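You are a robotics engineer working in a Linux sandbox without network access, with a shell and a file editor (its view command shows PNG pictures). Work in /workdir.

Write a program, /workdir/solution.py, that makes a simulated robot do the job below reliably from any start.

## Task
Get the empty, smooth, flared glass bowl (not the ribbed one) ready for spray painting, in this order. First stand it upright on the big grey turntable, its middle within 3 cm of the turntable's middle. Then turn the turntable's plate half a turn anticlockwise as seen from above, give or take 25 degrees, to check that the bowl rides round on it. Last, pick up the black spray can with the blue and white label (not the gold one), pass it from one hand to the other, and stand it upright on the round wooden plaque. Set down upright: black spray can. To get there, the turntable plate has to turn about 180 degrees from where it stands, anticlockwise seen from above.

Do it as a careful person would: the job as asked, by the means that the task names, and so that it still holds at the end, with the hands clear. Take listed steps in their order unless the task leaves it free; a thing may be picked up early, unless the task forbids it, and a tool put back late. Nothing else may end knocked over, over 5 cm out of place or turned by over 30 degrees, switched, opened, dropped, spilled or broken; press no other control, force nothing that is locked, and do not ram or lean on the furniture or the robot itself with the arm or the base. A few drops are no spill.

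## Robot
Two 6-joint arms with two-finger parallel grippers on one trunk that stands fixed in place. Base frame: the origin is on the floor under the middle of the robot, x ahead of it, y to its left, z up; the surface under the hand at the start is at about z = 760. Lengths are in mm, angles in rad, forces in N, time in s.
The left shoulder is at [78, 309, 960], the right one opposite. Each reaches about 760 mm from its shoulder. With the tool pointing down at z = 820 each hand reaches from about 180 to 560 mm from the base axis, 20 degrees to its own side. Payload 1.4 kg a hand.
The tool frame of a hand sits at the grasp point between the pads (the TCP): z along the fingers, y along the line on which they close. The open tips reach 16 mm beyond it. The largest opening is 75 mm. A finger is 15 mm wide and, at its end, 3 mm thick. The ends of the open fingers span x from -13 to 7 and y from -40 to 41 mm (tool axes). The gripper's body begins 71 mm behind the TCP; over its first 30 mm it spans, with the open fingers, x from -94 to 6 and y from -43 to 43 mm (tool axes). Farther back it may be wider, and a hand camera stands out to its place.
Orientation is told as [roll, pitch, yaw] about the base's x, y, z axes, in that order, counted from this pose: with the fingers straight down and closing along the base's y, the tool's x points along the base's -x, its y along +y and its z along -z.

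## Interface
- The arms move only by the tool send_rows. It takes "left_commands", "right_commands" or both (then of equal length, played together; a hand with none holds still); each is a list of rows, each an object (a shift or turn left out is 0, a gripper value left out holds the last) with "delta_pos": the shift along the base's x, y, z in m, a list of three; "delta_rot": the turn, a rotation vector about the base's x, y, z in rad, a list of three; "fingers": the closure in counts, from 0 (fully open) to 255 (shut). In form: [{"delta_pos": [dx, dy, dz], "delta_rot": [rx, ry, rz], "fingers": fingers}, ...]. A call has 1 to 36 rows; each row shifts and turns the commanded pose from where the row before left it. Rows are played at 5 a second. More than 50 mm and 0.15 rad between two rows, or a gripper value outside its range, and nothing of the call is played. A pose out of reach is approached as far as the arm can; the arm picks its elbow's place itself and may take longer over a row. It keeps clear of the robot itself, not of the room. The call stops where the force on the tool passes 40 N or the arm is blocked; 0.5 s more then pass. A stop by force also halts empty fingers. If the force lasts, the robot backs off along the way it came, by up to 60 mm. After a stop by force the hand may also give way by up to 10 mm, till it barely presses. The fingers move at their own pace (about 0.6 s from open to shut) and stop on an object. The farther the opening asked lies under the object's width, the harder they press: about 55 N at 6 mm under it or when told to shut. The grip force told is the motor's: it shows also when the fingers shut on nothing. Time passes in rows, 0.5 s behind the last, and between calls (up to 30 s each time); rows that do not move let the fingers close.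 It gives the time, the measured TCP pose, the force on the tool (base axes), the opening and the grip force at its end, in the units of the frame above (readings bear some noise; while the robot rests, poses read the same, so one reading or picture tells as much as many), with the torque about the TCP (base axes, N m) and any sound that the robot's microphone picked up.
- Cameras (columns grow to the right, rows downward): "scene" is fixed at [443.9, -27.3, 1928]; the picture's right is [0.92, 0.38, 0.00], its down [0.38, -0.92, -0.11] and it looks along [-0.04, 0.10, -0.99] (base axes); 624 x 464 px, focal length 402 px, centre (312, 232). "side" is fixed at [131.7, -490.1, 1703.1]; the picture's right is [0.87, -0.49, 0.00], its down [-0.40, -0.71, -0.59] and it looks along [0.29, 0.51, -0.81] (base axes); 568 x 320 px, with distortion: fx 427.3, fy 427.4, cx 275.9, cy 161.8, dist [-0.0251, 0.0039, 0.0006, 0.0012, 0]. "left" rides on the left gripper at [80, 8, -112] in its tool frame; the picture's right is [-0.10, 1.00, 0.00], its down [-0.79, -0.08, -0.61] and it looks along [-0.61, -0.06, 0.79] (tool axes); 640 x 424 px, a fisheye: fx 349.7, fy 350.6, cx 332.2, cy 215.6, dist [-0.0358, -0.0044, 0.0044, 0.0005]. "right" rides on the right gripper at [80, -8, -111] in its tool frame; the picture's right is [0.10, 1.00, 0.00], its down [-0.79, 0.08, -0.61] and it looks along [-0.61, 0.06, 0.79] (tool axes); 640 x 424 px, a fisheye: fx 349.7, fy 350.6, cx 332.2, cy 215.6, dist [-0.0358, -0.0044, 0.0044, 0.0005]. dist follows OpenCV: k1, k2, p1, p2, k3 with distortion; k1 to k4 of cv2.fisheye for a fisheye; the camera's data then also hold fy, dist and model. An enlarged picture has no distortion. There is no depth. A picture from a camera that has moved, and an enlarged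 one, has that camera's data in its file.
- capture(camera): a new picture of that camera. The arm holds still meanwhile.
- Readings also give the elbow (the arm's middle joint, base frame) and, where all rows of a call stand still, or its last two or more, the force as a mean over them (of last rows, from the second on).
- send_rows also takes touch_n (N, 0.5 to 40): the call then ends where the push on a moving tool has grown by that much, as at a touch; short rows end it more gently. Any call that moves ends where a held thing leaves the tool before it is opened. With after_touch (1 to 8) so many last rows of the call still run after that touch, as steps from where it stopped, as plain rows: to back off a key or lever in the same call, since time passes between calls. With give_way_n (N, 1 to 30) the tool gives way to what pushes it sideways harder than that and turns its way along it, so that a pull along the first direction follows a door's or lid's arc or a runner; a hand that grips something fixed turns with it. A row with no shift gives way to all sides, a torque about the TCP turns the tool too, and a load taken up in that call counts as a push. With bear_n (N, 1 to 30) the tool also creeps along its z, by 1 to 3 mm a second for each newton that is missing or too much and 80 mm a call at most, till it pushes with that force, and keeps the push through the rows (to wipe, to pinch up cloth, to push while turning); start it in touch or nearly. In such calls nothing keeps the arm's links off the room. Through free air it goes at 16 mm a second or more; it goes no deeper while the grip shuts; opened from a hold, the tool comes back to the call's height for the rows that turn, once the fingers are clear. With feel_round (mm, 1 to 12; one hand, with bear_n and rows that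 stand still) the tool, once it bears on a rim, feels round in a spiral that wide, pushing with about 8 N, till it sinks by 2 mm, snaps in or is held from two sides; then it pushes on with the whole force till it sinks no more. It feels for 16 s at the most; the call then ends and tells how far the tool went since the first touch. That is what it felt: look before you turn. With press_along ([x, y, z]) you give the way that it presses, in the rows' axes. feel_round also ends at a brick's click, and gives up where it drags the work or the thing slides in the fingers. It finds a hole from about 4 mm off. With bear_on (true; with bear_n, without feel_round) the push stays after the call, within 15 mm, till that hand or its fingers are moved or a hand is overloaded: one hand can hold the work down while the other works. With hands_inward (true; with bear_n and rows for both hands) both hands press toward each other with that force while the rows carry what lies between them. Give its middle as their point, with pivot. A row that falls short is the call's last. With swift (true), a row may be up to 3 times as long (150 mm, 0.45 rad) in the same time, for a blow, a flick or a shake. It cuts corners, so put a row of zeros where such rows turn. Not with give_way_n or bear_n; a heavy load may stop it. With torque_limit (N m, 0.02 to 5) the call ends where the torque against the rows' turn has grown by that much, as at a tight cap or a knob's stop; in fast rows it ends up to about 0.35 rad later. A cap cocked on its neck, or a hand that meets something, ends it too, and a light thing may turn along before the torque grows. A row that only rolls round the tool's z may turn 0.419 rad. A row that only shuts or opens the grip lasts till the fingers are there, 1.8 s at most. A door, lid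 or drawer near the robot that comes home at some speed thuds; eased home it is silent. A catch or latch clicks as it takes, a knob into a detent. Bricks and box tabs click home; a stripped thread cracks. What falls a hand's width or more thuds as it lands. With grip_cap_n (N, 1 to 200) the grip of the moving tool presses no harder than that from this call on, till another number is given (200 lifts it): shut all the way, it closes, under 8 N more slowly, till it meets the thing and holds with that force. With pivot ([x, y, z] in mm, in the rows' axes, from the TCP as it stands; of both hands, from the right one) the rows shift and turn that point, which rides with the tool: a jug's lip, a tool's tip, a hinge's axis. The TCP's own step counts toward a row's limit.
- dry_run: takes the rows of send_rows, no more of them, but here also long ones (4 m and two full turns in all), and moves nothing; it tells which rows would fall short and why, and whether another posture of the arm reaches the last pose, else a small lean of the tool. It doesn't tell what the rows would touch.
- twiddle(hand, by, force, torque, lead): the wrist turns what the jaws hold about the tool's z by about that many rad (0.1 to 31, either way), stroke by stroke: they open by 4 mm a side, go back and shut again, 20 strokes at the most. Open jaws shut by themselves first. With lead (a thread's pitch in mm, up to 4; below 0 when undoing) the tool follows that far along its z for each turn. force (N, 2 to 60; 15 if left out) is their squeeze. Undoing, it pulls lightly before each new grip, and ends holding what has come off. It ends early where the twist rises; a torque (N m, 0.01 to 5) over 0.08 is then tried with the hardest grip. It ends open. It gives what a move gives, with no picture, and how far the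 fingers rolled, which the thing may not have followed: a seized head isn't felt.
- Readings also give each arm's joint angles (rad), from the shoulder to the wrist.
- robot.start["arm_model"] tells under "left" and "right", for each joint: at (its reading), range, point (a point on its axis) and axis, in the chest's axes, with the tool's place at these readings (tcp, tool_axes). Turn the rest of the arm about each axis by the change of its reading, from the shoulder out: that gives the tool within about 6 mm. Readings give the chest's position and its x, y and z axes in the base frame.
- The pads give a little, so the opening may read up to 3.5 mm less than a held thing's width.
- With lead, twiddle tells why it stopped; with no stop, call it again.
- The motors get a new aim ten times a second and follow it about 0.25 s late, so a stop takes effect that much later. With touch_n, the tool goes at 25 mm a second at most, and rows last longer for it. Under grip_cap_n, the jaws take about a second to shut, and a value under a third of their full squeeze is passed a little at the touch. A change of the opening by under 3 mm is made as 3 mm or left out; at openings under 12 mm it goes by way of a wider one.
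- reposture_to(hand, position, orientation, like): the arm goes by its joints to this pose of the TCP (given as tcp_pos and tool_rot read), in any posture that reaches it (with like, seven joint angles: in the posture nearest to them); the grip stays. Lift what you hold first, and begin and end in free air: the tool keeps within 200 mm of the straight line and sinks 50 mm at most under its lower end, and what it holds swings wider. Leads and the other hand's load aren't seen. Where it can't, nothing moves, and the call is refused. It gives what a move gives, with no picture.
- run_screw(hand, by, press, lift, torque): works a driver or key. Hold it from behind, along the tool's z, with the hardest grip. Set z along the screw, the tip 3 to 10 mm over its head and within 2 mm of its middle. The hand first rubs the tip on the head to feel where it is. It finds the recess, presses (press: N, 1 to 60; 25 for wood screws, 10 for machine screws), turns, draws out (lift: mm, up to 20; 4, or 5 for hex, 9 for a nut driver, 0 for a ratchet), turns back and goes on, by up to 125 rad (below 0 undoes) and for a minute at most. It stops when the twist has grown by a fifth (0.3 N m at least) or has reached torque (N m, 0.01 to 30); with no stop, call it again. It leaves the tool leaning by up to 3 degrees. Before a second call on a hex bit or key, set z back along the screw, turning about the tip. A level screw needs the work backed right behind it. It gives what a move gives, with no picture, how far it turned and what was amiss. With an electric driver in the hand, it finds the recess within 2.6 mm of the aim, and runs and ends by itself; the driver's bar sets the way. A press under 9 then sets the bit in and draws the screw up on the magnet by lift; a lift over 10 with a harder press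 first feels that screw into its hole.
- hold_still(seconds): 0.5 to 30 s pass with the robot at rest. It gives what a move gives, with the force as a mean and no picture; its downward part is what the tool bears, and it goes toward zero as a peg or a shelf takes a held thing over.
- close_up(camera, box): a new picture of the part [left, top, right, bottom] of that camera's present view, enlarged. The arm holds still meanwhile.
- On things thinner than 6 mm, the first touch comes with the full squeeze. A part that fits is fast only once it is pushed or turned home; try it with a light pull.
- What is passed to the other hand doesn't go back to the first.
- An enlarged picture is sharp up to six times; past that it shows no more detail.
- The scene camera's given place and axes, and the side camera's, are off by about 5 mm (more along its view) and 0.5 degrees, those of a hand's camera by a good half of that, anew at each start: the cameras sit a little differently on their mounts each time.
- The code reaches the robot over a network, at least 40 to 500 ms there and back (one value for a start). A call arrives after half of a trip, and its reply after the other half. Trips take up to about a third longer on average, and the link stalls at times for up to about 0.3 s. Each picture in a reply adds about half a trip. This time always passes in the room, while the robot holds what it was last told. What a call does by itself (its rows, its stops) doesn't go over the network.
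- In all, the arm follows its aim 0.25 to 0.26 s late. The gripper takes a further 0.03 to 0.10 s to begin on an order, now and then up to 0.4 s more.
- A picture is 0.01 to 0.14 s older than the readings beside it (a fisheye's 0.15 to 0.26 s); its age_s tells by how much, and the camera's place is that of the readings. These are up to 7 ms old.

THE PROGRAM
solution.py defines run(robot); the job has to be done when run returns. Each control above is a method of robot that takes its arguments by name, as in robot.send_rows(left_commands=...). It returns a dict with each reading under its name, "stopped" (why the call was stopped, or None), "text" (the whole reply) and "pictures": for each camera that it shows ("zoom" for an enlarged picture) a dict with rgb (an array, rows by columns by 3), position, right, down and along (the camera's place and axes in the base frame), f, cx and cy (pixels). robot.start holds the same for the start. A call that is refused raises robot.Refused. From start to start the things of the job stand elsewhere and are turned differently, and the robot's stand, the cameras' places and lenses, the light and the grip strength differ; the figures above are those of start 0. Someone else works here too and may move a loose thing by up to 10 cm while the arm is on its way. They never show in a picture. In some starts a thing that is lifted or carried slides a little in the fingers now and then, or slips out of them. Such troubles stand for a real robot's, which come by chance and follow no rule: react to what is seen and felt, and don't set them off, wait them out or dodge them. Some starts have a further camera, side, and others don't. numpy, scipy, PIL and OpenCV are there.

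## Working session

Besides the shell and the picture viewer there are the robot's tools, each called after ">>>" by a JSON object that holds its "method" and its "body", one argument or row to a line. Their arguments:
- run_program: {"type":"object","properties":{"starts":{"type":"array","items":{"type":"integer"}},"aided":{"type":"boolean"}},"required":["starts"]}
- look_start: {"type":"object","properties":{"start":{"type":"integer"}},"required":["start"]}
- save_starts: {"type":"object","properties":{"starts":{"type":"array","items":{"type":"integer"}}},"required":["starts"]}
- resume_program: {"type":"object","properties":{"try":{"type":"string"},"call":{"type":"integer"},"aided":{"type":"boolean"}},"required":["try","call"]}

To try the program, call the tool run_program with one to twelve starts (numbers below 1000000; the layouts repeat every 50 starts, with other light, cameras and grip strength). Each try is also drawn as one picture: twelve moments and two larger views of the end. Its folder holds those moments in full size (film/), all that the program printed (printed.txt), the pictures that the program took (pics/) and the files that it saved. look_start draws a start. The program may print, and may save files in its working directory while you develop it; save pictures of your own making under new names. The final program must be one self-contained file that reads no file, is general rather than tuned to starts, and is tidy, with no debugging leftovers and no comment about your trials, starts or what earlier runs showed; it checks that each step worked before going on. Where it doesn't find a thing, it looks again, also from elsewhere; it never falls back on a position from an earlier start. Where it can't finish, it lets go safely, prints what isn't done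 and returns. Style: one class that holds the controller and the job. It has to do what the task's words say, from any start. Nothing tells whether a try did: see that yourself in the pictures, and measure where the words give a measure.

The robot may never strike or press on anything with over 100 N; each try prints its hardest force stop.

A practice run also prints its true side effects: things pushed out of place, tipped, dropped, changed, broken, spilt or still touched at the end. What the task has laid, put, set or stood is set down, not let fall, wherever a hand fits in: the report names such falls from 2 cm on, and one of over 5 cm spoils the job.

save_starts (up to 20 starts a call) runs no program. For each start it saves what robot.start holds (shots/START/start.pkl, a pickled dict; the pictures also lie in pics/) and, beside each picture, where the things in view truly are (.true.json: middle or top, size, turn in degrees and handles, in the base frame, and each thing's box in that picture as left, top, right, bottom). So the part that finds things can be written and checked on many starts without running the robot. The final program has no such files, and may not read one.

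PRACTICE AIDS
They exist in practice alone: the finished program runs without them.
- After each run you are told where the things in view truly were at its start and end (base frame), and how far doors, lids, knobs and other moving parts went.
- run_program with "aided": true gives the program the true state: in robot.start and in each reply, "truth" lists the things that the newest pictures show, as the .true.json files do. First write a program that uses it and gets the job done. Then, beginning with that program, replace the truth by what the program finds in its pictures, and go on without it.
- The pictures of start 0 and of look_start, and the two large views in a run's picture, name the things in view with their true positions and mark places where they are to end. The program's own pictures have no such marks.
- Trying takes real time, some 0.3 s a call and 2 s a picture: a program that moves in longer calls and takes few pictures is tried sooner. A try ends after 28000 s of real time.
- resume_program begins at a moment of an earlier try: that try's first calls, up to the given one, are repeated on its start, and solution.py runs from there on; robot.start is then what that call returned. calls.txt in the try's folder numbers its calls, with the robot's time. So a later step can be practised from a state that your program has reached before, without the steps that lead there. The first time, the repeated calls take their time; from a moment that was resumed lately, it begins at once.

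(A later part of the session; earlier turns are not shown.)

```bash
cd /workdir && cat dev/src/45_survey.py dev/src/50_plan.py; cat dev/hook.py; cat dev/replay.py dev/lib.py dev/ed.py dev/st4.py
```

```text
    def ground(self, place, name):
        """The height at which a thing stands at a place."""
        if name in ("plate", "plaque"):
            return PLATE_TOP if name == "plate" else TABLE
        for under, radius, top in (("plate", PLATE_R, PLATE_TOP), ("plaque", PLAQUE_R - 6, PLAQUE_TOP)):
            if under in self.things and norm(place[:2] - self.things[under][:2, 3]) < radius:
                return top
        return TABLE

    def lettering(self, pic, T):
        """How well the top of a can at the pose T shows as plain black, with white print toward the trigger."""
        x, y = np.meshgrid(np.arange(HEAD_X[0] + 2, HEAD_X[1] - 2, 0.5), np.arange(2 - HEAD_Y, HEAD_Y - 2, 0.5))
        grey = self.sample(pic["rgb"], self.project(pic, carry(T, vec(x, y, CAN_H)))).mean(-1) + 20
        light = np.clip(grey / np.percentile(grey, 30) - 1.25, 0, 0.5) * 2
        printed = (np.abs(x + 13) < 6.5) & (np.abs(y) < 13)
        return light[printed].mean() - 3 * light[~printed].mean()

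    def fit(self, pic, name, T):
        """Fits a thing that stands near the pose T to a scene picture. Returns its support and pose."""
        def step(T, shift, turn, seeds):
            spread = np.diag([shift, shift, 0.01, 1e-4, 1e-4, turn]) ** 2
            twist, _, found = self.align(pic, self.outline(name, T, pic["eye"]), T[:3, 3], spread, seeds)
            return self.support(found), nudge(T, twist)

        if name != "can":
            return step(step(T, 8, 1e-4, 400)[1], 1.5, 1e-4, 30)
        fits = [step(T @ spin(turn), 6, 0.2, 500) for turn in np.arange(12) * pi / 6]
        T = max(fits, key=lambda fit: fit[0] + self.lettering(pic, fit[1]))[1]
        fits = [step(T @ spin(turn), 1.5, 0.06, 100) for turn in (-0.2, -0.1, 0, 0.1, 0.2)]
        support, T = max(fits, key=lambda fit: fit[0])
        return support * np.clip(self.can_looks(pic, T) / 0.6, 0, 1), T

    def inspect(self, name, T):
        """Looks closely for a thing near the pose T. Returns its support and pose."""
        height, radius = {"plate": (0, 140), "plaque": (6, 80), "bowl": (75, 115), "can": (135, 85)}[name]
        pic = self.close_up(T[:3, 3] + height * UP, radius, name != "can")
        if pic is None:
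            return 0.0, T
        support, T = self.fit(pic, name, T)
        rise = self.ground(T[:3, 3], name) - T[2, 3]
        return self.fit(pic, name, raised(T, rise)) if abs(rise) > 1 else (support, T)

    def locate(self, pic, name):
        """Finds a thing from a whole scene picture on. Returns its pose, or None."""
        if name in self.things and "tool" not in pic:
            x, y, _ = place = self.things[name][:3, 3]
            support, T = self.inspect(name, upright((x, y, self.ground(place, name)), self.things[name]))
            if support > 0.5:
                return T
        best, found = 0.2, None
        for score, T in self.can_places(pic) if name == "can" else self.ring_places(pic, name):
            if best < min(score, 1) - 0.15 or found is None:
                support, T = self.fit(pic, name, T) if "tool" in pic else self.inspect(name, T)
                if support > 0.5 and support * min(score, 1) > best:
                    best, found = support * min(score, 1), T
        return found

    def locate_slab(self, pic):
        """Finds the front edge of the robot's stand as the scene camera sees it."""
        x, y, z = SLAB_MIDDLE + SLAB_HALF
        z -= 2 * SLAB_HALF[2] * (pic["eye"][0] > x)
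        edge = self.polyline([(x, -y, z), (x, y, z)], 8)
        grey = pic["rgb"].mean(-1).astype(np.float32)
        shifts = np.arange(-30, 31.0)
        profile = self.sample(grey, self.project(pic, edge[:, None, :3] + shifts[:, None] * [1, 0, 0]), np.nan)
        steps = np.nan_to_num(profile[:, 4:] - profile[:, :-4]).mean(0)
        if steps.max() > 10:
            self.slab = SLAB_MIDDLE + [shifts[2:-2][steps.argmax()], 0, 0]

    def tick_angle(self, pic):
        """The direction of the plate's red tick from its middle, or None where it doesn't show."""
        colour = pic["rgb"].astype(np.float32)
        red = (colour[..., 0] - colour[..., 1:].max(-1)) / (colour[..., 0] + 30)
        turns, radii = np.arange(-pi, pi, 0.005), np.arange(99, 112, 2.0)[:, None]
        ring = self.things["plate"][:3, 3] + vec(radii * np.cos(turns), radii * np.sin(turns), 0)
        redness = self.sample(red, self.project(pic, ring)).mean(0)
        redness -= (np.roll(redness, 12) + np.roll(redness, -12)) / 2
        return turns[redness.argmax()] if redness.max() > 0.06 else None

    # ------------------------------------------------------------------ choosing grasps

    @staticmethod
    def worry(room):
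        """The cost of having only so much room."""
        return np.where(room > 2, 10 * np.exp(-np.maximum(room, 0) / 10), np.inf)

    def access(self, hand, name, T, lift=True, ignore=()):
        """The cost of coming to grasp poses T with open fingers, or leaving them, and of lifting from there."""
        ignore = (name, *ignore)
        room = self.room(hand, T, OPENING[name], ignore=ignore)
        good = room > 0
        for step in (backed(T[good], STANDOFF[name]), raised(T[good], CARRY_HEIGHT[name] + 5))[:1 + lift]:
            room[good] = np.minimum(room[good], self.room(hand, step, OPENING[name], ignore=ignore))
        return self.worry(room)

    def strain(self, hand, A, B):
        """The cost of the wrist's change from tool poses A to B, and of passing the joints' ends on the way."""
        midway = nudge(A, np.multiply.outer([0.3, 0.5, 0.7], between(A, B)))
        beyond = np.clip(-self.leeway(hand, midway).min(0) / 8, 0, 12)
        return ((self.joints(hand, A) - self.joints(hand, B))[..., 3:] ** 2).sum(-1) / 8 + beyond

    @staticmethod
    def bowl_grasps():
        """Pinches of the bowl's wall under its rim (the camera to either side, by turns about its axis)."""
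        return spin(TURNS) @ tool((-79, 0, 81), 0, BOWL_LEAN, np.array([[-pi / 2], [pi / 2]])) @ pose((8, 0, 0))

    def can_grasps(self):
        """Grasps of the can (kinds by turns about its axis), their costs, and which kinds are by the head.

        The head is taken by its flat sides and the body from any side that stays clear of the trigger."""
        head = [(pitch, flip) for pitch in radians(np.arange(-80, 81, 10)) for flip in (0, pi)
                if pitch * np.cos(flip) > -1.05]
        body = [(height, radians(dip), flip) for height in (105, 125, 145)
                for dip, flip in ((0, 0), (10, 0), (0, pi), (20, pi))]
        kinds = [tool((0, 0, 219), 0, pitch, flip) @ pose((3, 0, 0)) for pitch, flip in head]
        kinds += [tool((7, 0, height), 0, pi / 2 - dip, flip) for height, dip, flip in body]
        costs = [pitch ** 2 / 2 for pitch, _ in head]
        costs += [abs(height - 130) / 30 + 2.5 * (flip == 0) for height, _, flip in body]
        grasps, by_head = spin(TURNS) @ np.array(kinds)[:, None], np.arange(len(kinds)) < len(head)
        top = np.vstack([TRIGGER, vec([-22, -6, 10], 0, 218, 20)])
        balls = self.gripper_balls(2 * CAN_R)
        apart = norm(carry(grasps, balls[:, :3])[..., None, :] - top[:, :3], axis=-1)
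        room = (apart - top[:, 3] - balls[:, 3:]).min((2, 3))
        fitting = np.where(by_head[:, None], np.where(TURNS == 0, 0, np.inf), self.worry(room - 4))
        return grasps, np.array(costs)[:, None] + fitting, by_head

    def free_spots(self, name, spacing):
        """Poses on the bare table where a thing could stand, between places that are known to bear things."""
        radius = BOWL_R if name == "bowl" else CAN_R + 20
        places = vec(*np.meshgrid(np.arange(210, 720, spacing), np.arange(-500, 501, spacing)), TABLE).reshape(-1, 3)
        places = np.vstack([places, vec(*self.things[name][:2, 3], TABLE)])
        places = places[Delaunay(self.footing).find_simplex(places[:, :2]) >= 0]
        room = self.clearance(places[:, None] + vec(0, 0, [5, 90, 180]), radius, ("table", name))
        colour = self.overview["rgb"].astype(np.float32)
        grey, warm = colour.mean(-1), (colour[..., 0] - colour[..., 2]) / (colour.mean(-1) + 20)
        usual = [np.median(self.sample(image, self.project(self.overview, places))) for image in (grey, warm)]
        odd = ((grey < 0.45 * usual[0]) | (np.abs(warm - usual[1]) > 0.15)).astype(np.float32)
        patch = np.vstack([self.ring(r, 0, 16)[:, :3] for r in (15, 30, 45)])
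        share = self.sample(odd, self.project(self.overview, places[:, None] + patch), 1.0).mean(-1)
        own = norm(places[:, :2] - self.things[name][:2, 3], axis=1) < 30
        return pose(places[(room > 10) & ((share < 0.07) | own)])

    def reaches(self, hand, name, T, **room):
        """Whether an empty hand has a way to where it begins to close in on the grasp pose T."""
        return self.free_route(hand, backed(T, STANDOFF[name]), gap=OPENING[name], **room) is not None

    def carry_way(self, hand, load, start, spot):
        """A level way for a load from the tool pose start to above a spot."""
        goal = raised(spot, CARRY_HEIGHT[load[0]]) @ inv(load[1])
        return self.level_route(hand, load, start, goal, gap=30, ignore=(load[0], "table"))

    def landing(self, hand, load, start, place):
        """The spot, turned as suits best, on which a load can be stood at a place from the tool pose start, or None."""
        spots = place @ spin(TURNS)
        costs = (self.access(hand, load[0], spots @ inv(load[1]), ignore=("plate", "plaque"))
                 + self.strain(hand, start, spots @ inv(load[1]))
                 + 0.4 * np.abs(wrap(heading_of(spots) - heading_of(start @ load[1]))))
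        for i in np.argsort(costs)[:3]:
            if costs[i] < np.inf and self.carry_way(hand, load, start, spots[i]) is not None:
                return spots[i]
        return None

    def plan_move(self, name, spots, spot_costs=0.0, hands=tuple(SIDE)):
        """The best way to stand a thing on one of the spots with one hand: (cost, hand, grasp, pose at the end)."""
        grasps, costs = (self.bowl_grasps(), 0.0) if name == "bowl" else self.can_grasps()[:2]
        here, options = self.things[name], []
        for hand in hands:
            take = self.access(hand, name, here @ grasps) + costs
            leave = self.access(hand, name, spots[:, None, None] @ grasps, ignore=("plate", "plaque"))
            twist = np.abs(wrap(TURNS - heading_of(here) - TURNS[:, None]))
            total = take[:, :, None] + leave[:, :, None] + 0.4 * twist + np.reshape(spot_costs, (-1, 1, 1, 1))
            s, k, i, j = np.nonzero(total < np.inf)
            total[s, k, i, j] += self.strain(hand, here @ grasps[k, i], spots[s] @ grasps[k, j])
            for index in np.argsort(total, axis=None)[:12]:
                s, k, i, j = np.unravel_index(index, total.shape)
                options.append((total[s, k, i, j], hand, grasps[k, i], spots[s] @ spin(TURNS[j] - TURNS[i])))
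        for cost, hand, grasp, end in sorted(options, key=lambda option: option[0]):
            start = raised(here, CARRY_HEIGHT[name]) @ grasp
            if (cost < np.inf and self.carry_way(hand, (name, inv(grasp)), start, end) is not None
                    and self.reaches(hand, name, here @ grasp)):
                return cost, hand, grasp, end
        return np.inf, None, None, None

    def can_spot(self):
        """The pose nearest to the plaque's middle where the can has room to stand."""
        shifts = vec(*np.meshgrid(*[np.arange(-36, 37, 2.0)] * 2), 0).reshape(-1, 3)
        places = self.things["plaque"][:3, 3] + shifts + (PLAQUE_TOP - TABLE) * UP
        room = self.clearance(places[:, None] + vec(0, 0, [33, 60, 90, 150]), CAN_R, ("table", "plaque", "can"))
        return pose(places[np.argmin(norm(shifts, axis=1) + 4 * np.maximum(6 - room, 0))])

    def plan_pass(self):
        """The best way to pass the can: (giver, its grasp, the can's pose at the meeting, the taker's grasp)."""
        every, costs, by_head = self.can_grasps()
        kind, turn = np.nonzero(costs < np.inf)
        grasps, here, goal = every[kind, turn], self.things["can"], self.can_spot()
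        spots = raised(np.vstack([self.free_spots("can", 45), goal[None]]), CARRY_HEIGHT["can"])
        meetings = (spots[:, None] @ spin(TURNS)).reshape(-1, 4, 4)
        detour = (cdist(meetings[:, :2, 3], [here[:2, 3], goal[:2, 3]]).sum(1) / 400
                  + 0.3 * np.abs(wrap(heading_of(meetings) - heading_of(here))))
        meet = {hand: self.access(hand, "can", spots[:, None, None] @ every, False, ("arm",))
                [:, kind, (np.arange(len(TURNS))[:, None] + turn) % len(TURNS)].reshape(len(meetings), -1)
                + costs[kind, turn] for hand in SIDE}
        options = []
        for giver, taker in OTHER.items():
            give = meet[giver] + self.access(giver, "can", here @ grasps) + 1.5 * ~by_head[kind] + detour[:, None]
            get, ends = meet[taker].copy(), self.access(taker, "can", goal @ every, ignore=("plaque",))
            m, a = np.nonzero(give < np.inf)
            give[m, a] += self.strain(giver, here @ grasps[a], meetings[m] @ grasps[a])
            for k in range(len(every)):
                m, b = np.nonzero((get < np.inf) & (kind == k))
                good = np.argsort(ends[k])[:8]
                onward = self.strain(taker, (meetings[m] @ grasps[b])[:, None], goal @ every[k, good]) + ends[k, good]
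                get[m, b] += onward.min(1)
            odds = give + get.min(1, keepdims=True) - self.rng.gumbel(size=give.shape)
            m, a = np.unravel_index(np.argsort(odds, axis=None)[:800].repeat(3), give.shape)
            odds = np.where(by_head[kind[a], None] & by_head[kind], np.inf, get[m])
            b = (odds - self.rng.gumbel(size=odds.shape)).argmin(1)
            room = self.between_hands(giver, meetings[m] @ grasps[a], meetings[m] @ grasps[b])
            total = give[m, a] + get[m, b] + self.worry(room - 4) + 50 * (giver == self.receiver)
            options += [(total[i], giver, grasps[a[i]], meetings[m[i]], grasps[b[i]]) for i in np.argsort(total)[:8]]
        for cost, giver, grasp, meeting, taking in sorted(options, key=lambda option: option[0]):
            start, spot = raised(here, CARRY_HEIGHT["can"]) @ grasp, raised(meeting, -CARRY_HEIGHT["can"])
            load, taker = ("can", inv(grasp)), OTHER[giver]
            holding = self.balls(giver, meeting @ grasp, OPEN_GAP, load)
            if (cost < np.inf and self.carry_way(giver, load, start, spot) is not None
                    and self.landing(taker, ("can", inv(taking)), meeting @ taking, goal) is not None
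                    and self.reaches(giver, "can", here @ grasp)
                    and self.reaches(taker, "can", meeting @ taking, other=holding, ignore=("can",))):
                return giver, grasp, meeting, taking
        raise Setback("there is no way to pass the can")

    def between_hands(self, giver, giving, taking):
        """The room between the arms at pairs of grasps, while one comes to the can and the other then leaves it."""
< truncated lines 235-253 >
...- 5) + 0.3 * np.abs(np.arccos(-T[..., 2, 2]) - 0.6)
            for length in range(1, count + 1):
                worst = np.maximum(worst, np.roll(cost, -length, axis=1))
                way, first = np.unravel_index(worst.argmin(), worst.shape)
                options.append((worst.min() + 4 * count / length, hand, ways[way], turns[first], length * step))
        for cost, hand, way, first, length in sorted(options, key=lambda option: option[0]):
            turns = first + np.sign(angle) * np.linspace(0, min(length, abs(angle)), int(length / 0.05) + 3)
            stroke = self.things["plate"] @ spin(turns) @ way
            if cost < np.inf and self.free_route(hand, raised(stroke[0], 35), gap=0) is not None:
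                return hand, stroke
        raise Setback("neither hand can reach the plate's rim")
import pickle, traceback, builtins
np.set_printoptions(precision=1,suppress=True,linewidth=220)
NM={'plate':'turntable plate','plaque':'round wooden plaque','bowl':'flared bowl','can':'black spray paint can'}
def tw(t): return f'{t[:3]} {np.degrees(t[3:])}'
class Spy:
    def __init__(s,r): s.r=r; s.start=r.start; s.Refused=r.Refused; s.n=0; s.truth={}; s.last=None
    def __getattr__(s,k):
        f=getattr(s.r,k)
        def g(**kw):
            s.n+=1; o=f(**kw); s.last=o
            if o.get('pictures') and o.get('truth'): s.fresh={t['name']:t for t in o['truth']}; s.truth.update(s.fresh)
            return o
        return g
class Dev(Job):
    def __init__(s,r):
        super().__init__(Spy(r)); s.out=open('log.txt','w'); s.last_align=None; globals()['print']=s.say; s.dump=[]
    def say(s,*a): s.log('SAY',*a); builtins.print(str(a[0])[:150],*a[1:])
    def log(s,*a): builtins.print(f'#{s.robot.n} t{s.now["time_s"]:.0f}',*a,file=s.out,flush=True)
    def tr(s,name,T):
        t=s.robot.truth.get(NM.get(name))
        if not t: return ''
        h={'bowl':47,'can':113.5,'plaque':6,'plate':-4}[name]
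        return f'| vs true {carry(T,[(0,0,h)])[0]-t["centre"]} tilt {np.degrees(lean(T)):.1f}/{t.get("tilt")} z{t.get("foot_top_z",[0])[0]}'+(f' dyaw {np.degrees(wrap(heading_of(T)-radians(t["yaw"]))):.0f}' if name=='can' else '')
    def send(s,hand,targets,fingers=None,**kw):
        before=s.reading(hand); r=None; aim=getattr(s,'aim',None); s.aim=None
        try: super().send(hand,targets,fingers)
        except Setback as e: r=str(e); raise
        finally:
            o=s.now; q=s.joints(hand,s.reading(hand)); lead=s.joints(hand,targets[-1])-q; k=s.sag(hand,q,1.0)/FRICTION
            if len(targets)>1 or r or norm(between(before,s.reading(hand))[:3])>1.5:
                s.log(f'  {hand[0]} {len(targets)}r',f'f{fingers}' if fingers is not None else '','at',s.reading(hand)[:3,3].round(),'miss '+tw(between(aim,s.reading(hand))) if aim is not None else 'moved '+tw(between(before,s.reading(hand))),f'B{s.burden[hand]:.1f}/{(lead/FRICTION)@k/(k@k):.1f}','F',np.array(o[hand+'_force']).round(),'w',o[hand+'_grip_width'],r or '',{k:v for k,v in o.items() if not k.startswith(('left_','right_','chest','left joints','right joints')) and k not in('time_s','text','pictures','stopped','truth')} or '')
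    def drive(s,hand,targets,burden=None):
        s.aim=targets[-1]; super().drive(hand,targets,burden)
    def align(s,pic,outline,pivot,spread,seeds=1500):
        r=super().align(pic,outline,pivot,spread,seeds); s.aligns=getattr(s,'aligns',[])[-3:]+[(pic,outline,pivot,r)]; return r
    def draw(s,tag,k):
        im=None
        for pic,outline,pivot,(t,_,found) in s.aligns[-k:]:
            if im is None:
                im=(255*(pic['rgb']/255.)**0.8).astype(np.uint8); im[pic['hidden']]//=2
                for u,v in s.drawn(pic,outline,pivot,np.zeros((1,6)))[0][0]:
                    if abs(u)+abs(v)<4000: cv2.circle(im,(int(u),int(v)),1,(0,90,255),-1)
            for (u,v),f in zip(s.drawn(pic,outline,pivot,t[None])[0][0],found):
                if abs(u)+abs(v)<4000: cv2.circle(im,(int(u),int(v)),1,(0,200,0) if f>0.5 else (255,0,0),-1)
        cv2.putText(im,f'{s.robot.n} {tag}',(5,18),0,0.6,(255,0,255),2); cv2.imwrite(f'v{s.robot.n:03d}.jpg',im[:,:,::-1])
    def hand_picture(s,hand):
        pic=super().hand_picture(hand)
        s.dump.append((s.robot.n,hand,{k:v for k,v in s.now.items() if k not in('pictures','text')},{k:v for k,v in pic.items() if k not in('rgb','edges','hidden')},dict(s.things),dict(s.held),dict(s.mount),{h:list(v) for h,v in s.sightings.items()},dict(s.robot.truth)))
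        return pic
    def sight(s,hand,focus=None,*a):
        T=s.where(hand); ok=super().sight(hand,focus,*a); r=s.support(s.aligns[-1][3][2])
        s.log(f"SIGHT {hand} {focus} sup {r:.2f}{'' if ok else ' REJECTED'} change",tw(between(T,s.where(hand))),'err',tw(s.error(hand,s.reading(hand))),s.tr(focus,s.things[focus]) if focus else ''); s.draw(f'{hand} {focus} {r:.2f}',2 if focus else 1); return ok
    def sight_load(s,hand,**kw):
        n,a=s.held[hand]; super().sight_load(hand); r=s.support(s.aligns[-1][3][2]); T=s.where(hand)
        s.log(f'LOAD {hand} {n} sup {r:.2f} change',tw(between(T@a,T@s.held[hand][1])),s.tr(n,T@s.held[hand][1])); s.draw(f'{hand} load {r:.2f}',2); return r
    def inspect(s,name,T):
        r=super().inspect(name,T); s.log(f'INSPECT {name} sup {r[0]:.2f} at',r[1][:3,3],s.tr(name,r[1])); return r
    def steps_left(s):
        r=super().steps_left(); s.log(f'TURN {np.degrees(s.turned):.1f} true',s.robot.truth.get('turntable plate',{}).get('now'),'left',len(r)); return r
def traced(name):
    def f(s,*a,**k):
        s.log(name.upper(),*[x if isinstance(x,str) else (f'{x[:3,3]}z{x[:3,2]*10}' if getattr(x,'shape',0)==(4,4) else '') for x in a]); return getattr(Job,name)(s,*a,**k)
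    setattr(Dev,name,f)
for n in 'take relax lift bring set_down let_go survey place_bowl turn_plate move_can deliver calibrate'.split():
    if hasattr(Job,n): traced(n)
def run(robot):
    j=Dev(robot)
    try: j.run()
    except Exception: j.log(traceback.format_exc()); builtins.print(traceback.format_exc()[-300:])
    pickle.dump(j.dump,open('dump.pkl','wb'))
import sys,glob,pickle,numpy as np,time
exec(''.join(open(f).read() for f in sorted(glob.glob('/workdir/dev/src/*.py'))))
np.set_printoptions(precision=1,suppress=True,linewidth=200)
class R: pass
def state(run,n):
    D=pickle.load(open(f'/workdir/runs/{run}/dump.pkl','rb'))
    d=[d for d in D if d[0]<=n][-1]
    _,hand,now,pic,things,held,mount,sightings,truth=d
    r=R(); r.start=now; j=Job(r); j.things=dict(things); j.held=dict(held); j.mount=mount; j.sightings=sightings
    return j,hand,pic,truth
import numpy as np, cv2, json, pickle, glob
from scipy.spatial.transform import Rotation as Rot
DOWN=np.diag([-1.,1.,-1.])
SIDE={'left':1.,'right':-1.}
def tool_R(rpy): return Rot.from_euler('xyz',rpy).as_matrix()@DOWN
def rpy_of(R): return Rot.from_matrix(R@DOWN).as_euler('xyz')
def rv(v): return Rot.from_rotvec(v).as_matrix()
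def unit(v): v=np.asarray(v,float); return v/np.linalg.norm(v,axis=-1,keepdims=True)
L1,L2A,L2B,L3,L4,OFF=264.,245.,60.,73.8,166.4,44.1
L2=np.hypot(L2A,L2B); A2=np.arctan2(L2B,L2A)
LO=np.array([-2.583,-1.536,0.035,-1.536,-1.536,-2.059]); HI=np.array([2.583,2.059,3.054,1.536,1.536,2.059])
def canon(hand,q):
    s=SIDE[hand]
    return np.array([-s*q[0],q[1],q[3],q[4],s*(q[5]-np.pi/2),-s*q[6]])
def uncanon(hand,c):
    s=SIDE[hand]
    return [-s*c[0],c[1],0.,c[2],c[3],s*c[4]+np.pi/2,-s*c[5]]
def fk(hand,c):
    c=np.asarray(c,float); y,a,b,w,t,r=np.moveaxis(c,-1,0)
    e=np.stack([np.cos(y),np.sin(y),0*y],-1); n=np.stack([-np.sin(y),np.cos(y),0*y],-1); up=np.array([0,0,1.])
    D=lambda an: np.sin(an)[...,None]*e+np.cos(an)[...,None]*up
    sh=np.array([60,300*SIDE[hand],960.])+20*e
    el=sh+L1*D(a); wr=el+L2*D(a+b-A2); d=D(a+b+w); C=wr+L3*d
    z=np.cos(t)[...,None]*d+np.sin(t)[...,None]*n
    x0=D(a+b+w+np.pi/2); y0=np.cross(z,x0)
    x=np.cos(r)[...,None]*x0+np.sin(r)[...,None]*y0
    R=np.stack([x,np.cross(z,x),z],-1)
    return C+L4*z+OFF*x,R,(sh,el,wr,C,x0,n)
def ik(hand,p,R):
    p=np.asarray(p,float); x=R[...,0]; z=R[...,2]
    C=p-L4*z-OFF*x-np.array([60,300*SIDE[hand],960.])
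    y=np.arctan2(C[...,1],C[...,0]); cy,sy=np.cos(y),np.sin(y)
    t=np.arcsin(np.clip(-sy*z[...,0]+cy*z[...,1],-1,1))
    pit=np.arctan2(cy*z[...,0]+sy*z[...,1],z[...,2])%(2*np.pi)
    u=np.hypot(C[...,0],C[...,1])-20-L3*np.sin(pit); v=C[...,2]-L3*np.cos(pit)
    d=np.hypot(u,v); k=(d*d-L1*L1-L2*L2)/(2*L1*L2); g=np.arccos(np.clip(k,-1,1))
    a=np.arctan2(u,v)-np.arctan2(L2*np.sin(g),L1+L2*np.cos(g)); b=g+A2
    x0=np.stack([np.cos(pit)*cy,np.cos(pit)*sy,-np.sin(pit)],-1); y0=np.cross(z,x0)
    r=np.arctan2((x*y0).sum(-1),(x*x0).sum(-1))
    c=np.stack([y,a,b,pit-a-b,t,r],-1)
    m=np.minimum(c-LO,HI-c).min(-1)
    return c,np.minimum(m,(L1+L2-d)/100)
def project(p,X):
    d=np.asarray(X,float)-p['position']; x,y,z=d@p['right'],d@p['down'],d@p['along']
    fy=p.get('fy',p['f'])
    if p.get('model')=='fisheye':
        r=np.hypot(x,y)+1e-9; th=np.arctan2(r,z); k=p['dist']; t2=th*th
        s=th*(1+t2*(k[0]+t2*(k[1]+t2*(k[2]+t2*k[3]))))/r; x,y=x*s,y*s
    else:
        x,y=x/z,y/z
        if 'dist' in p:
            k1,k2,p1,p2,k3=p['dist']; r2=x*x+y*y; s=1+r2*(k1+r2*(k2+r2*k3))
            x,y=x*s+2*p1*x*y+p2*(r2+2*x*x),y*s+p1*(r2+2*y*y)+2*p2*x*y
    return np.stack([p['cx']+p['f']*x,p['cy']+fy*y],-1)
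def rays(p,uv):
    uv=np.asarray(uv,float); K=np.array([[p['f'],0,p['cx']],[0,p.get('fy',p['f']),p['cy']],[0,0,1]])
    a=uv.reshape(-1,1,2)
    if p.get('model')=='fisheye': n=cv2.fisheye.undistortPoints(a,K,np.array(p['dist'],float))
    else: n=cv2.undistortPoints(a,K,np.array(p.get('dist',[0,0,0,0,0]),float))
    n=n.reshape(uv.shape)
    return unit(n[...,:1]*p['right']+n[...,1:]*p['down']+p['along'])
def on_plane(p,uv,z):
    d=rays(p,uv); return p['position']+d*((z-p['position'][2])/d[...,2])[...,None]
def load_pic(f):
    p=json.load(open(f[:-4]+'.json'))
    for k in ('position','right','down','along'): p[k]=np.array(p[k])
    p['rgb']=cv2.imread(f)[:,:,::-1].copy(); return p
def start(s): return pickle.load(open(f'/workdir/shots/{s}/start.pkl','rb'))
def truth(s):
    T={}
    for f in glob.glob(f'/workdir/shots/{s}/pics/*.true.json'):
        for t in json.load(open(f))['things']: T[t['name']]=t
    return T
def circle(c,r,n=90):
    a=np.arange(n)*2*np.pi/n
    return np.array(c,float)+r*np.stack([np.cos(a),np.sin(a),0*a],-1)
def dots(im,pic,X,col=(255,0,0),sc=1,rad=1):
    X=np.asarray(X,float).reshape(-1,3)
    X=X[unit(X-pic['position'])@pic['along']>0.2]
    for u,v in project(pic,X):
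        if abs(u)<5000 and abs(v)<5000: cv2.circle(im,(int(round((u*sc-.5)*16)),int(round((v*sc-.5)*16))),int(rad*16),col,-1,cv2.LINE_AA,4)
def mont(ims,cols,out):
    h=max(i.shape[0] for i in ims); w=max(i.shape[1] for i in ims); rows=(len(ims)+cols-1)//cols
    M=np.zeros((rows*h,cols*w,3),np.uint8)
    for k,i in enumerate(ims):
        if i.ndim==2: i=np.dstack([i]*3)
        M[k//cols*h:k//cols*h+i.shape[0],k%cols*w:k%cols*w+i.shape[1]]=i
    cv2.imwrite('/workdir/tmp/'+out,M[:,:,::-1])
def rect(pic,o,ex,ey,nx,ny,res):
    gx,gy=np.meshgrid((np.arange(nx)-(nx-1)/2)*res,(np.arange(ny)-(ny-1)/2)*res)
    X=np.array(o,float)+gx[...,None]*np.array(ex,float)+gy[...,None]*np.array(ey,float)
    uv=(project(pic,X)-.5).astype(np.float32)
    return cv2.remap(pic['rgb'],uv[...,0],uv[...,1],cv2.INTER_CUBIC)
def grid(im,res,step=10,gam=1):
    im=(255*(im/255.)**gam).astype(np.uint8); h,w=im.shape[:2]; ov=im.copy()
    for k in range(-40,41):
        x=int(round((w-1)/2+k*step/res)); y=int(round((h-1)/2+k*step/res)); c=(255,0,0) if k%5==0 else (0,200,0)
        cv2.line(ov,(x,0),(x,h),c,1); cv2.line(ov,(0,y),(w,y),c,1)
    return cv2.addWeighted(im,.75,ov,.25,0)
def hand_balls(gap):
    g=gap/2; B=[]
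    for s in (1,-1):
        for x,y,z,r in ((0,1.5,12,5),(-3,3,3,7),(-1,5,-9,7),(-14,5,-8,7),(-3,9,-24,10),(-18,9,-22,10),(-32,9,-24,9),(-6,15,-43,14),(-28,15,-42,14),(-52,14,-46,13),(-6,17,-58,14),(-32,17,-58,14),(-58,15,-60,14),(-84,13,-60,14)):
            B.append((x,s*(g+y),z,r))
    for x in (-8,-32,-56,-84):
        for y in (-33,-11,11,33): B.append((x,y,-76,15))
    B+=[(-84,0,-98,18),(-44,0,-105,32),(-44,0,-135,32),(-44,0,-165,33),(-44,0,-190,32),(5,0,-123,10),(30,0,-123,10),(55,0,-123,11),(88,0,-122,20)]
    return np.array(B,float)
def arm_balls(hand,c,gap=75.):
    p,R,(sh,el,wr,C,x0,n)=fk(hand,c); B=hand_balls(gap)
    X=p[...,None,:]+np.einsum('...ij,kj->...ki',R,B[:,:3])
    up=np.cross(wr-el,n)/L2
    pts=[C-62*x0,C-30*x0+.5*(wr-C),wr]+[el+t*(wr-el)+up*k for t,k in ((0,0),(.12,35),(.3,38),(.48,28),(.66,18),(.84,8))]+[sh+t*(el-sh) for t in (0,.2,.4,.6,.8)]
    rad=[44,42,46,48,46,38,36,36,38,46,38,36,36,38]
    return np.concatenate([X,np.stack(pts,-2)],-2),np.concatenate([B[:,3],rad])
def draw_balls(im,pic,X,r,col=(255,0,0)):
    for x,q in zip(X,r):
        d=(x-pic['position'])@pic['along']
        if d<30: continue
        u,v=project(pic,x); cv2.circle(im,(int(u),int(v)),int(q*pic['f']/d),col,1)
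def clearance(X,r,cyl):
    d=X[...,2]-760-r
    q=np.abs(X-[41.5,0,826.5])-[121.5,430,33.5]
    d=np.minimum(d,np.linalg.norm(np.maximum(q,0),axis=-1)-r)
    d=np.minimum(d,np.hypot(X[...,0],X[...,1])-40-r)
    for x,y,R,top in cyl:
        a=np.hypot(X[...,0]-x,X[...,1]-y)-R; b=X[...,2]-top
        d=np.minimum(d,np.hypot(np.maximum(a,0),np.maximum(b,0))+np.minimum(np.maximum(a,b),0)-r)
    return d.min(-1)
def sub(f,a,b):
    f='/workdir/dev/src/'+f
    s=open(f).read(); assert s.count(a)==1,(f,a,s.count(a)); open(f,'w').write(s.replace(a,b))
def method(f,name,new):
    """replace a whole method (with its decorator) by new text"""
    import re
    f='/workdir/dev/src/'+f; s=open(f).read()
    m=re.search(r'(    @staticmethod\n)?    def '+name+r'\(.*?\n(?=\n    (def|@|#)|\n\ndef |\n*\Z)',s,re.S); assert m,(f,name)
    open(f,'w').write(s[:m.start()]+new.lstrip('\n')+s[m.end():])
import re,glob,sys,numpy as np,collections
np.set_printoptions(precision=2,suppress=True,linewidth=200)
runs=sorted(sum([glob.glob(f'/workdir/runs/{p}*') for p in sys.argv[1:]],[]))
S=collections.defaultdict(list); odd=[]
for run in runs:
    L=open(run+'/log.txt').read().splitlines(); tag=run.split('/')[-1]
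    for i,l in enumerate(L):
        m=re.search(r'(INSPECT|SIGHT|LOAD) (?:(?:left|right) )?(\w+) sup ([\d.]+)( REJECTED)?',l)
        if m:
            k=(m[1],m[2],bool(m[4])); S[k].append(float(m[3]))
            if m[4] and float(m[3])>0 or (m[1]!='SIGHT' and float(m[3])<0.52 and not (m[1]=='INSPECT' and i and m[2] in L[i-1])): odd.append(tag+' '+l[:150])
        m=re.search(r' f255 .* w ([\d.]+)',l)
        if m and float(m[1])>0.5: w=float(m[1]); S['grip','bowl' if w<15 else 'head' if w<58 else 'body'].append(w)
        if 'SAY' in l and 'Done' not in l: odd.append(tag+' '+l[:130])
for k in sorted(S,key=str): print(k,len(S[k]),np.percentile(S[k],[0,2,10,50,100]))
print('\n'.join(odd))
```

```bash
cd /workdir/runs/023_start104 && grep -v '   [lr] ' log.txt | sed -n '/^#16[0-9]/,/^#20[5-9]/p' | cut -c1-220 | head -70; ls pics | sed -n '55,100p'; sed -n '168,186p' calls.txt | cut -c1-200
```

```text
#169 t320 LOAD right can sup 0.90 change [0.3 1.  0.5] [ 0.3 -0.3 -0. ] | vs true [6.5 2.4 1.3] tilt 2.0/1 z786.0 dyaw -0
#170 t322 DELIVER right plaque
#172 t322 INSPECT plaque sup 0.83 at [ 176.3 -244.1  760. ] | vs true [ 3.3 -1.1 -0. ] tilt 0.0/0 z760.0
#172 t322 BRING right [ 204.3 -244.1  772. ]z[ 0.  0. 10.]
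#173 t324 SAY Setback: the right arm was stopped: stopped in row 7 (right hand): the held thing left the tool; the commanded pose is now the measured one.
#177 t336 SURVEY
#179 t336 INSPECT plate sup 0.92 at [ 349.6 -546.1  786. ] | vs true [5.6 0.9 0. ] tilt 0.0/None z0
#180 t336 INSPECT plaque sup 0.47 at [ 163. -227.  760.] | vs true [ 8. -7. -0.] tilt 0.0/0 z760.0
#181 t336 INSPECT plaque sup 0.76 at [ 158.8 -220.9  760. ] | vs true [ 3.8 -0.9 -0. ] tilt 0.0/0 z760.0
#182 t336 INSPECT bowl sup 0.80 at [ 359.4 -550.8  786. ] | vs true [4.4 0.2 0. ] tilt 0.0/0 z786.0
#183 t336 INSPECT can sup 0.00 at [ 305.2 -115.8  760. ] | vs true [-52.8 243.2  80.5] tilt 0.0/90 z750.0 dyaw 36
#184 t336 INSPECT can sup 0.26 at [ 680.1 -184.3  760. ] | vs true [322.1 174.7  80.5] tilt 0.0/90 z750.0 dyaw 5
#185 t336 INSPECT can sup 0.26 at [ 266.4 -358.3  760. ] | vs true [-91.6   0.7  80.5] tilt 0.0/90 z750.0 dyaw -82
#186 t336 INSPECT can sup 0.18 at [ 198.2 -124.1  760. ] | vs true [-159.8  234.9   80.5] tilt 0.0/90 z750.0 dyaw 38
#187 t336 INSPECT can sup 0.18 at [ 907.7 -575.6  760. ] | vs true [ 549.7 -216.6   80.5] tilt 0.0/90 z750.0 dyaw 72
#188 t336 INSPECT can sup 0.06 at [ 772.3 -620.8  760. ] | vs true [ 414.3 -261.8   80.5] tilt 0.0/90 z750.0 dyaw 116
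#189 t336 INSPECT can sup 0.04 at [ 188.3 -270.1  760. ] | vs true [-169.7   88.9   80.5] tilt 0.0/90 z750.0 dyaw 32
#215 t462 SAY Setback: the can is nowhere to be seen.
#215 t462 SURVEY
#217 t462 INSPECT plate sup 0.93 at [ 349.6 -546.1  786. ] | vs true [5.6 0.9 0. ] tilt 0.0/None z0
#218 t462 INSPECT plaque sup 0.73 at [ 158.7 -220.9  760. ] | vs true [ 3.7 -0.9 -0. ] tilt 0.0/0 z760.0
#219 t462 INSPECT bowl sup 0.81 at [ 359.5 -550.7  786. ] | vs true [4.5 0.3 0. ] tilt 0.0/0 z786.0
#220 t462 INSPECT can sup 0.00 at [ 299.4 -102.1  760. ] | vs true [-58.6 256.9  80.5] tilt 0.0/90 z750.0 dyaw -52
#221 t462 INSPECT can sup 0.24 at [ 658.3 -178.7  760. ] | vs true [300.3 180.3  80.5] tilt 0.0/90 z750.0 dyaw 101
#222 t462 INSPECT can sup 0.24 at [ 266.4 -358.3  760. ] | vs true [-91.6   0.7  80.5] tilt 0.0/90 z750.0 dyaw -81
#223 t462 INSPECT can sup 0.18 at [ 198.  -123.9  760. ] | vs true [-160.   235.1   80.5] tilt 0.0/90 z750.0 dyaw 37
#224 t462 INSPECT can sup 0.18 at [ 907.4 -575.6  760. ] | vs true [ 549.4 -216.6   80.5] tilt 0.0/90 z750.0 dyaw 73
#225 t462 INSPECT can sup 0.04 at [ 772.  -620.5  760. ] | vs true [ 414.  -261.5   80.5] tilt 0.0/90 z750.0 dyaw 113
#226 t462 INSPECT can sup 0.04 at [ 188.8 -277.6  760. ] | vs true [-169.2   81.4   80.5] tilt 0.0/90 z750.0 dyaw 140
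#250 t584 SAY Setback: the can is nowhere to be seen.
#250 t584 SURVEY
#252 t584 INSPECT plate sup 0.93 at [ 349.6 -546.2  786. ] | vs true [5.6 0.8 0. ] tilt 0.0/None z0
#253 t584 INSPECT plaque sup 0.74 at [ 158.7 -220.9  760. ] | vs true [ 3.7 -0.9 -0. ] tilt 0.0/0 z760.0
#254 t584 INSPECT bowl sup 0.81 at [ 359.4 -550.7  786. ] | vs true [4.4 0.3 0. ] tilt 0.0/0 z786.0
#255 t584 INSPECT can sup 0.00 at [ 304.7 -116.6  760. ] | vs true [-53.3 242.4  80.5] tilt 0.0/90 z750.0 dyaw 37
#256 t584 INSPECT can sup 0.24 at [ 658.9 -178.7  760. ] | vs true [300.9 180.3  80.5] tilt 0.0/90 z750.0 dyaw 101
#257 t584 INSPECT can sup 0.24 at [ 266.3 -355.1  760. ] | vs true [-91.7   3.9  80.5] tilt 0.0/90 z750.0 dyaw -89
#258 t584 INSPECT can sup 0.18 at [ 197.9 -123.8  760. ] | vs true [-160.1  235.2   80.5] tilt 0.0/90 z750.0 dyaw -143
#259 t584 INSPECT can sup 0.18 at [ 907.3 -575.6  760. ] | vs true [ 549.3 -216.6   80.5] tilt 0.0/90 z750.0 dyaw 71
#260 t584 INSPECT can sup 0.09 at [ 767.9 -619.5  760. ] | vs true [ 409.9 -260.5   80.5] tilt 0.0/90 z750.0 dyaw 8
#261 t584 INSPECT can sup 0.02 at [ 187.7 -277.5  760. ] | vs true [-170.3   81.5   80.5] tilt 0.0/90 z750.0 dyaw 137
#289 t717 SAY Setback: the can is nowhere to be seen.
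#289 t717 SURVEY
#291 t717 INSPECT plate sup 0.94 at [ 349.7 -546.2  786. ] | vs true [5.7 0.8 0. ] tilt 0.0/None z0
#292 t717 INSPECT plaque sup 0.73 at [ 158.7 -220.9  760. ] | vs true [ 3.7 -0.9 -0. ] tilt 0.0/0 z760.0
#293 t717 INSPECT bowl sup 0.80 at [ 359.4 -550.8  786. ] | vs true [4.4 0.2 0. ] tilt 0.0/0 z786.0
#294 t717 INSPECT can sup 0.00 at [ 299.  -102.5  760. ] | vs true [-59.  256.5  80.5] tilt 0.0/90 z750.0 dyaw -54
#295 t717 INSPECT can sup 0.23 at [ 658.  -178.6  760. ] | vs true [300.  180.4  80.5] tilt 0.0/90 z750.0 dyaw 102
#296 t717 INSPECT can sup 0.20 at [ 283.1 -367.3  760. ] | vs true [-74.9  -8.3  80.5] tilt 0.0/90 z750.0 dyaw 2
#297 t717 INSPECT can sup 0.19 at [ 198.  -123.7  760. ] | vs true [-160.   235.3   80.5] tilt 0.0/90 z750.0 dyaw -142
#298 t717 INSPECT can sup 0.21 at [ 897.5 -572.9  760. ] | vs true [ 539.5 -213.9   80.5] tilt 0.0/90 z750.0 dyaw -27
#299 t717 INSPECT can sup 0.03 at [ 768.6 -624.2  760. ] | vs true [ 410.6 -265.2   80.5] tilt 0.0/90 z750.0 dyaw 115
#300 t717 INSPECT can sup 0.00 at [ 208.9 -300.4  760. ] | vs true [-149.1   58.6   80.5] tilt 0.0/90 z750.0 dyaw 101
#328 t855 SAY Setback: the can is nowhere to be seen.
#328 t855 TURN 177.3 true 179.8 left 1
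#328 t855 SAY Not done: the can is not passed over and stood on the plaque.
084_zoom.json
084_zoom.png
085_zoom.json
085_zoom.png
086_zoom.json
086_zoom.png
087_zoom.json
087_zoom.png
088_zoom.json
088_zoom.png
093_right.json
093_right.png
106_scene.json
106_scene.png
107_zoom.json
107_zoom.png
108_zoom.json
108_zoom.png
109_zoom.json
109_zoom.png
110_zoom.json
110_zoom.png
111_zoom.json
111_zoom.png
116_right.json
116_right.png
127_scene.json
127_scene.png
128_zoom.json
128_zoom.png
129_zoom.json
129_zoom.png
130_zoom.json
130_zoom.png
131_zoom.json
131_zoom.png
132_zoom.json
132_zoom.png
137_right.json
137_right.png
146_scene.json
146_scene.png
147_zoom.json
147_zoom.png
148_zoom.json
148_zoom.png
168 320.1 s send_rows
169 320.2 s capture
170 321.6 s send_rows
171 321.7 s capture
172 321.9 s close_up
173 324.1 s send_rows
174 326.3 s send_rows
175 328.0 s send_rows
176 331.0 s send_rows
177 336.3 s send_rows
178 336.4 s capture
179 336.7 s close_up
180 337.0 s close_up
181 337.5 s close_up
182 337.7 s close_up
183 338.1 s close_up
184 339.2 s close_up
185 340.3 s close_up
186 341.2 s close_up
```

```bash
cd /workdir && sed -n '148,184p' dev/src/50_plan.py; cat dev/mont.py; cat dev/build.py
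```

```text
                    and self.landing(taker, ("can", inv(taking)), meeting @ taking, goal) is not None
                    and self.reaches(giver, "can", here @ grasp)
                    and self.reaches(taker, "can", meeting @ taking, other=holding, ignore=("can",))):
                return giver, grasp, meeting, taking
        raise Setback("there is no way to pass the can")

    def between_hands(self, giver, giving, taking):
        """The room between the arms at pairs of grasps, while one comes to the can and the other then leaves it."""
        depths = np.array([0, STANDOFF["can"]])
        first, sizes = self.balls(giver, backed(giving[:, None], depths))
        second, radii = self.balls(OTHER[giver], backed(taking[:, None], depths))
        reach = np.tile(sizes, 2)[:, None] + np.tile(radii, 2)
        return np.array([(cdist(np.vstack(a), np.vstack(b)) - reach).min() for a, b in zip(first, second)])

    def plan_stroke(self, angle):
        """The best stroke of shut fingertips on the plate's rim toward a turn by this angle: (hand, tool poses)."""
        step = radians(5)
        turns = np.sign(angle) * step * np.arange(72)
        count = min(int(abs(angle) / step) + 1, 19)
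        ways = np.array([tool((-104, 0, 0), slant, tilt, roll) @ pose((0, 0, -16))
                         for slant in (-0.6, -0.3, 0, 0.3, 0.6) for tilt in radians([20, 30, 40, 50])
                         for roll in (-pi / 2, pi / 2, pi)])
        T = self.things["plate"] @ spin(turns)[None] @ ways[:, None]
        options = []
        for hand in SIDE:
            room = np.minimum(self.room(hand, T, 0, ignore=("plate",)), self.room(hand, raised(T, 35), 0))
            worst = cost = self.worry(room - 5) + 0.3 * np.abs(np.arccos(-T[..., 2, 2]) - 0.6)
            for length in range(1, count + 1):
                worst = np.maximum(worst, np.roll(cost, -length, axis=1))
                way, first = np.unravel_index(worst.argmin(), worst.shape)
                options.append((worst.min() + 4 * count / length, hand, ways[way], turns[first], length * step))
        for cost, hand, way, first, length in sorted(options, key=lambda option: option[0]):
            turns = first + np.sign(angle) * np.linspace(0, min(length, abs(angle)), int(length / 0.05) + 3)
            stroke = self.things["plate"] @ spin(turns) @ way
            if cost < np.inf and self.free_route(hand, raised(stroke[0], 35), gap=0) is not None:
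                return hand, stroke
        raise Setback("neither hand can reach the plate's rim")
import sys, cv2, numpy as np
out=sys.argv[1]; cols=int(sys.argv[2]); sc=float(sys.argv[3]); fs=sys.argv[4:]
ims=[]
for f in fs:
    im=cv2.imread(f)
    if im is None: continue
    im=cv2.resize(im,None,fx=sc,fy=sc,interpolation=cv2.INTER_AREA if sc<1 else cv2.INTER_CUBIC)
    cv2.putText(im,f[-34:],(3,14),0,0.45,(0,0,255),1)
    ims.append(im)
h=max(i.shape[0] for i in ims); w=max(i.shape[1] for i in ims)
rows=(len(ims)+cols-1)//cols
M=np.zeros((rows*h,cols*w,3),np.uint8)
for k,i in enumerate(ims):
    M[k//cols*h:k//cols*h+i.shape[0],k%cols*w:k%cols*w+i.shape[1]]=i
cv2.imwrite(out,M)
"""python3 dev/build.py [hook.py]  -> solution.py"""
import sys,glob
src=''.join(open(f).read() for f in sorted(glob.glob('/workdir/dev/src/*.py')))
for f in sys.argv[1:]: src+='\n\n'+open(f).read()
open('/workdir/solution.py','w').write(src)
compile(src,'solution.py','exec'); print(len(src.splitlines()),'lines')
```

```bash
cd /workdir/runs/023_start104 && ls pics | sed -n '118,150p' | grep png | tr '\n' ' '; python3 /workdir/dev/mont.py /workdir/tmp/m.png 2 1.3 pics/171_scene.png pics/178_scene.png; ls /workdir/runs | tail -30 | tr '\n' ' '
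```

```text
178_right.png 182_right.png 186_right.png 199_right.png 201_scene.png 202_zoom.png 208_scene.png 209_zoom.png 210_zoom.png 211_zoom.png 212_zoom.png 213_zoom.png 214_zoom.png 215_zoom.png 216_zoom.png 217_zoom.png 218_zoom.png 020_start71 020_start72 020_start73 020_start74 020_start75 020_start76 020_start77 021_start78 021_start79 021_start80 021_start81 021_start82 021_start83 021_start84 021_start85 021_start86 021_start87 021_start88 021_start89 022_start80 023_start104 023_start112 023_start117 023_start136 023_start55 023_start57 023_start63 023_start80 023_start88 023_start89 # notes
[ WARN:0@0.007] global loadsave.cpp:275 findDecoder imread_('pics/178_scene.png'): can't open/read file: check file path/integrity
Traceback (most recent call last):
  File "/workdir/dev/mont.py", line 10, in <module>
    h=max(i.shape[0] for i in ims); w=max(i.shape[1] for i in ims)
ValueError: max() iterable argument is empty
```

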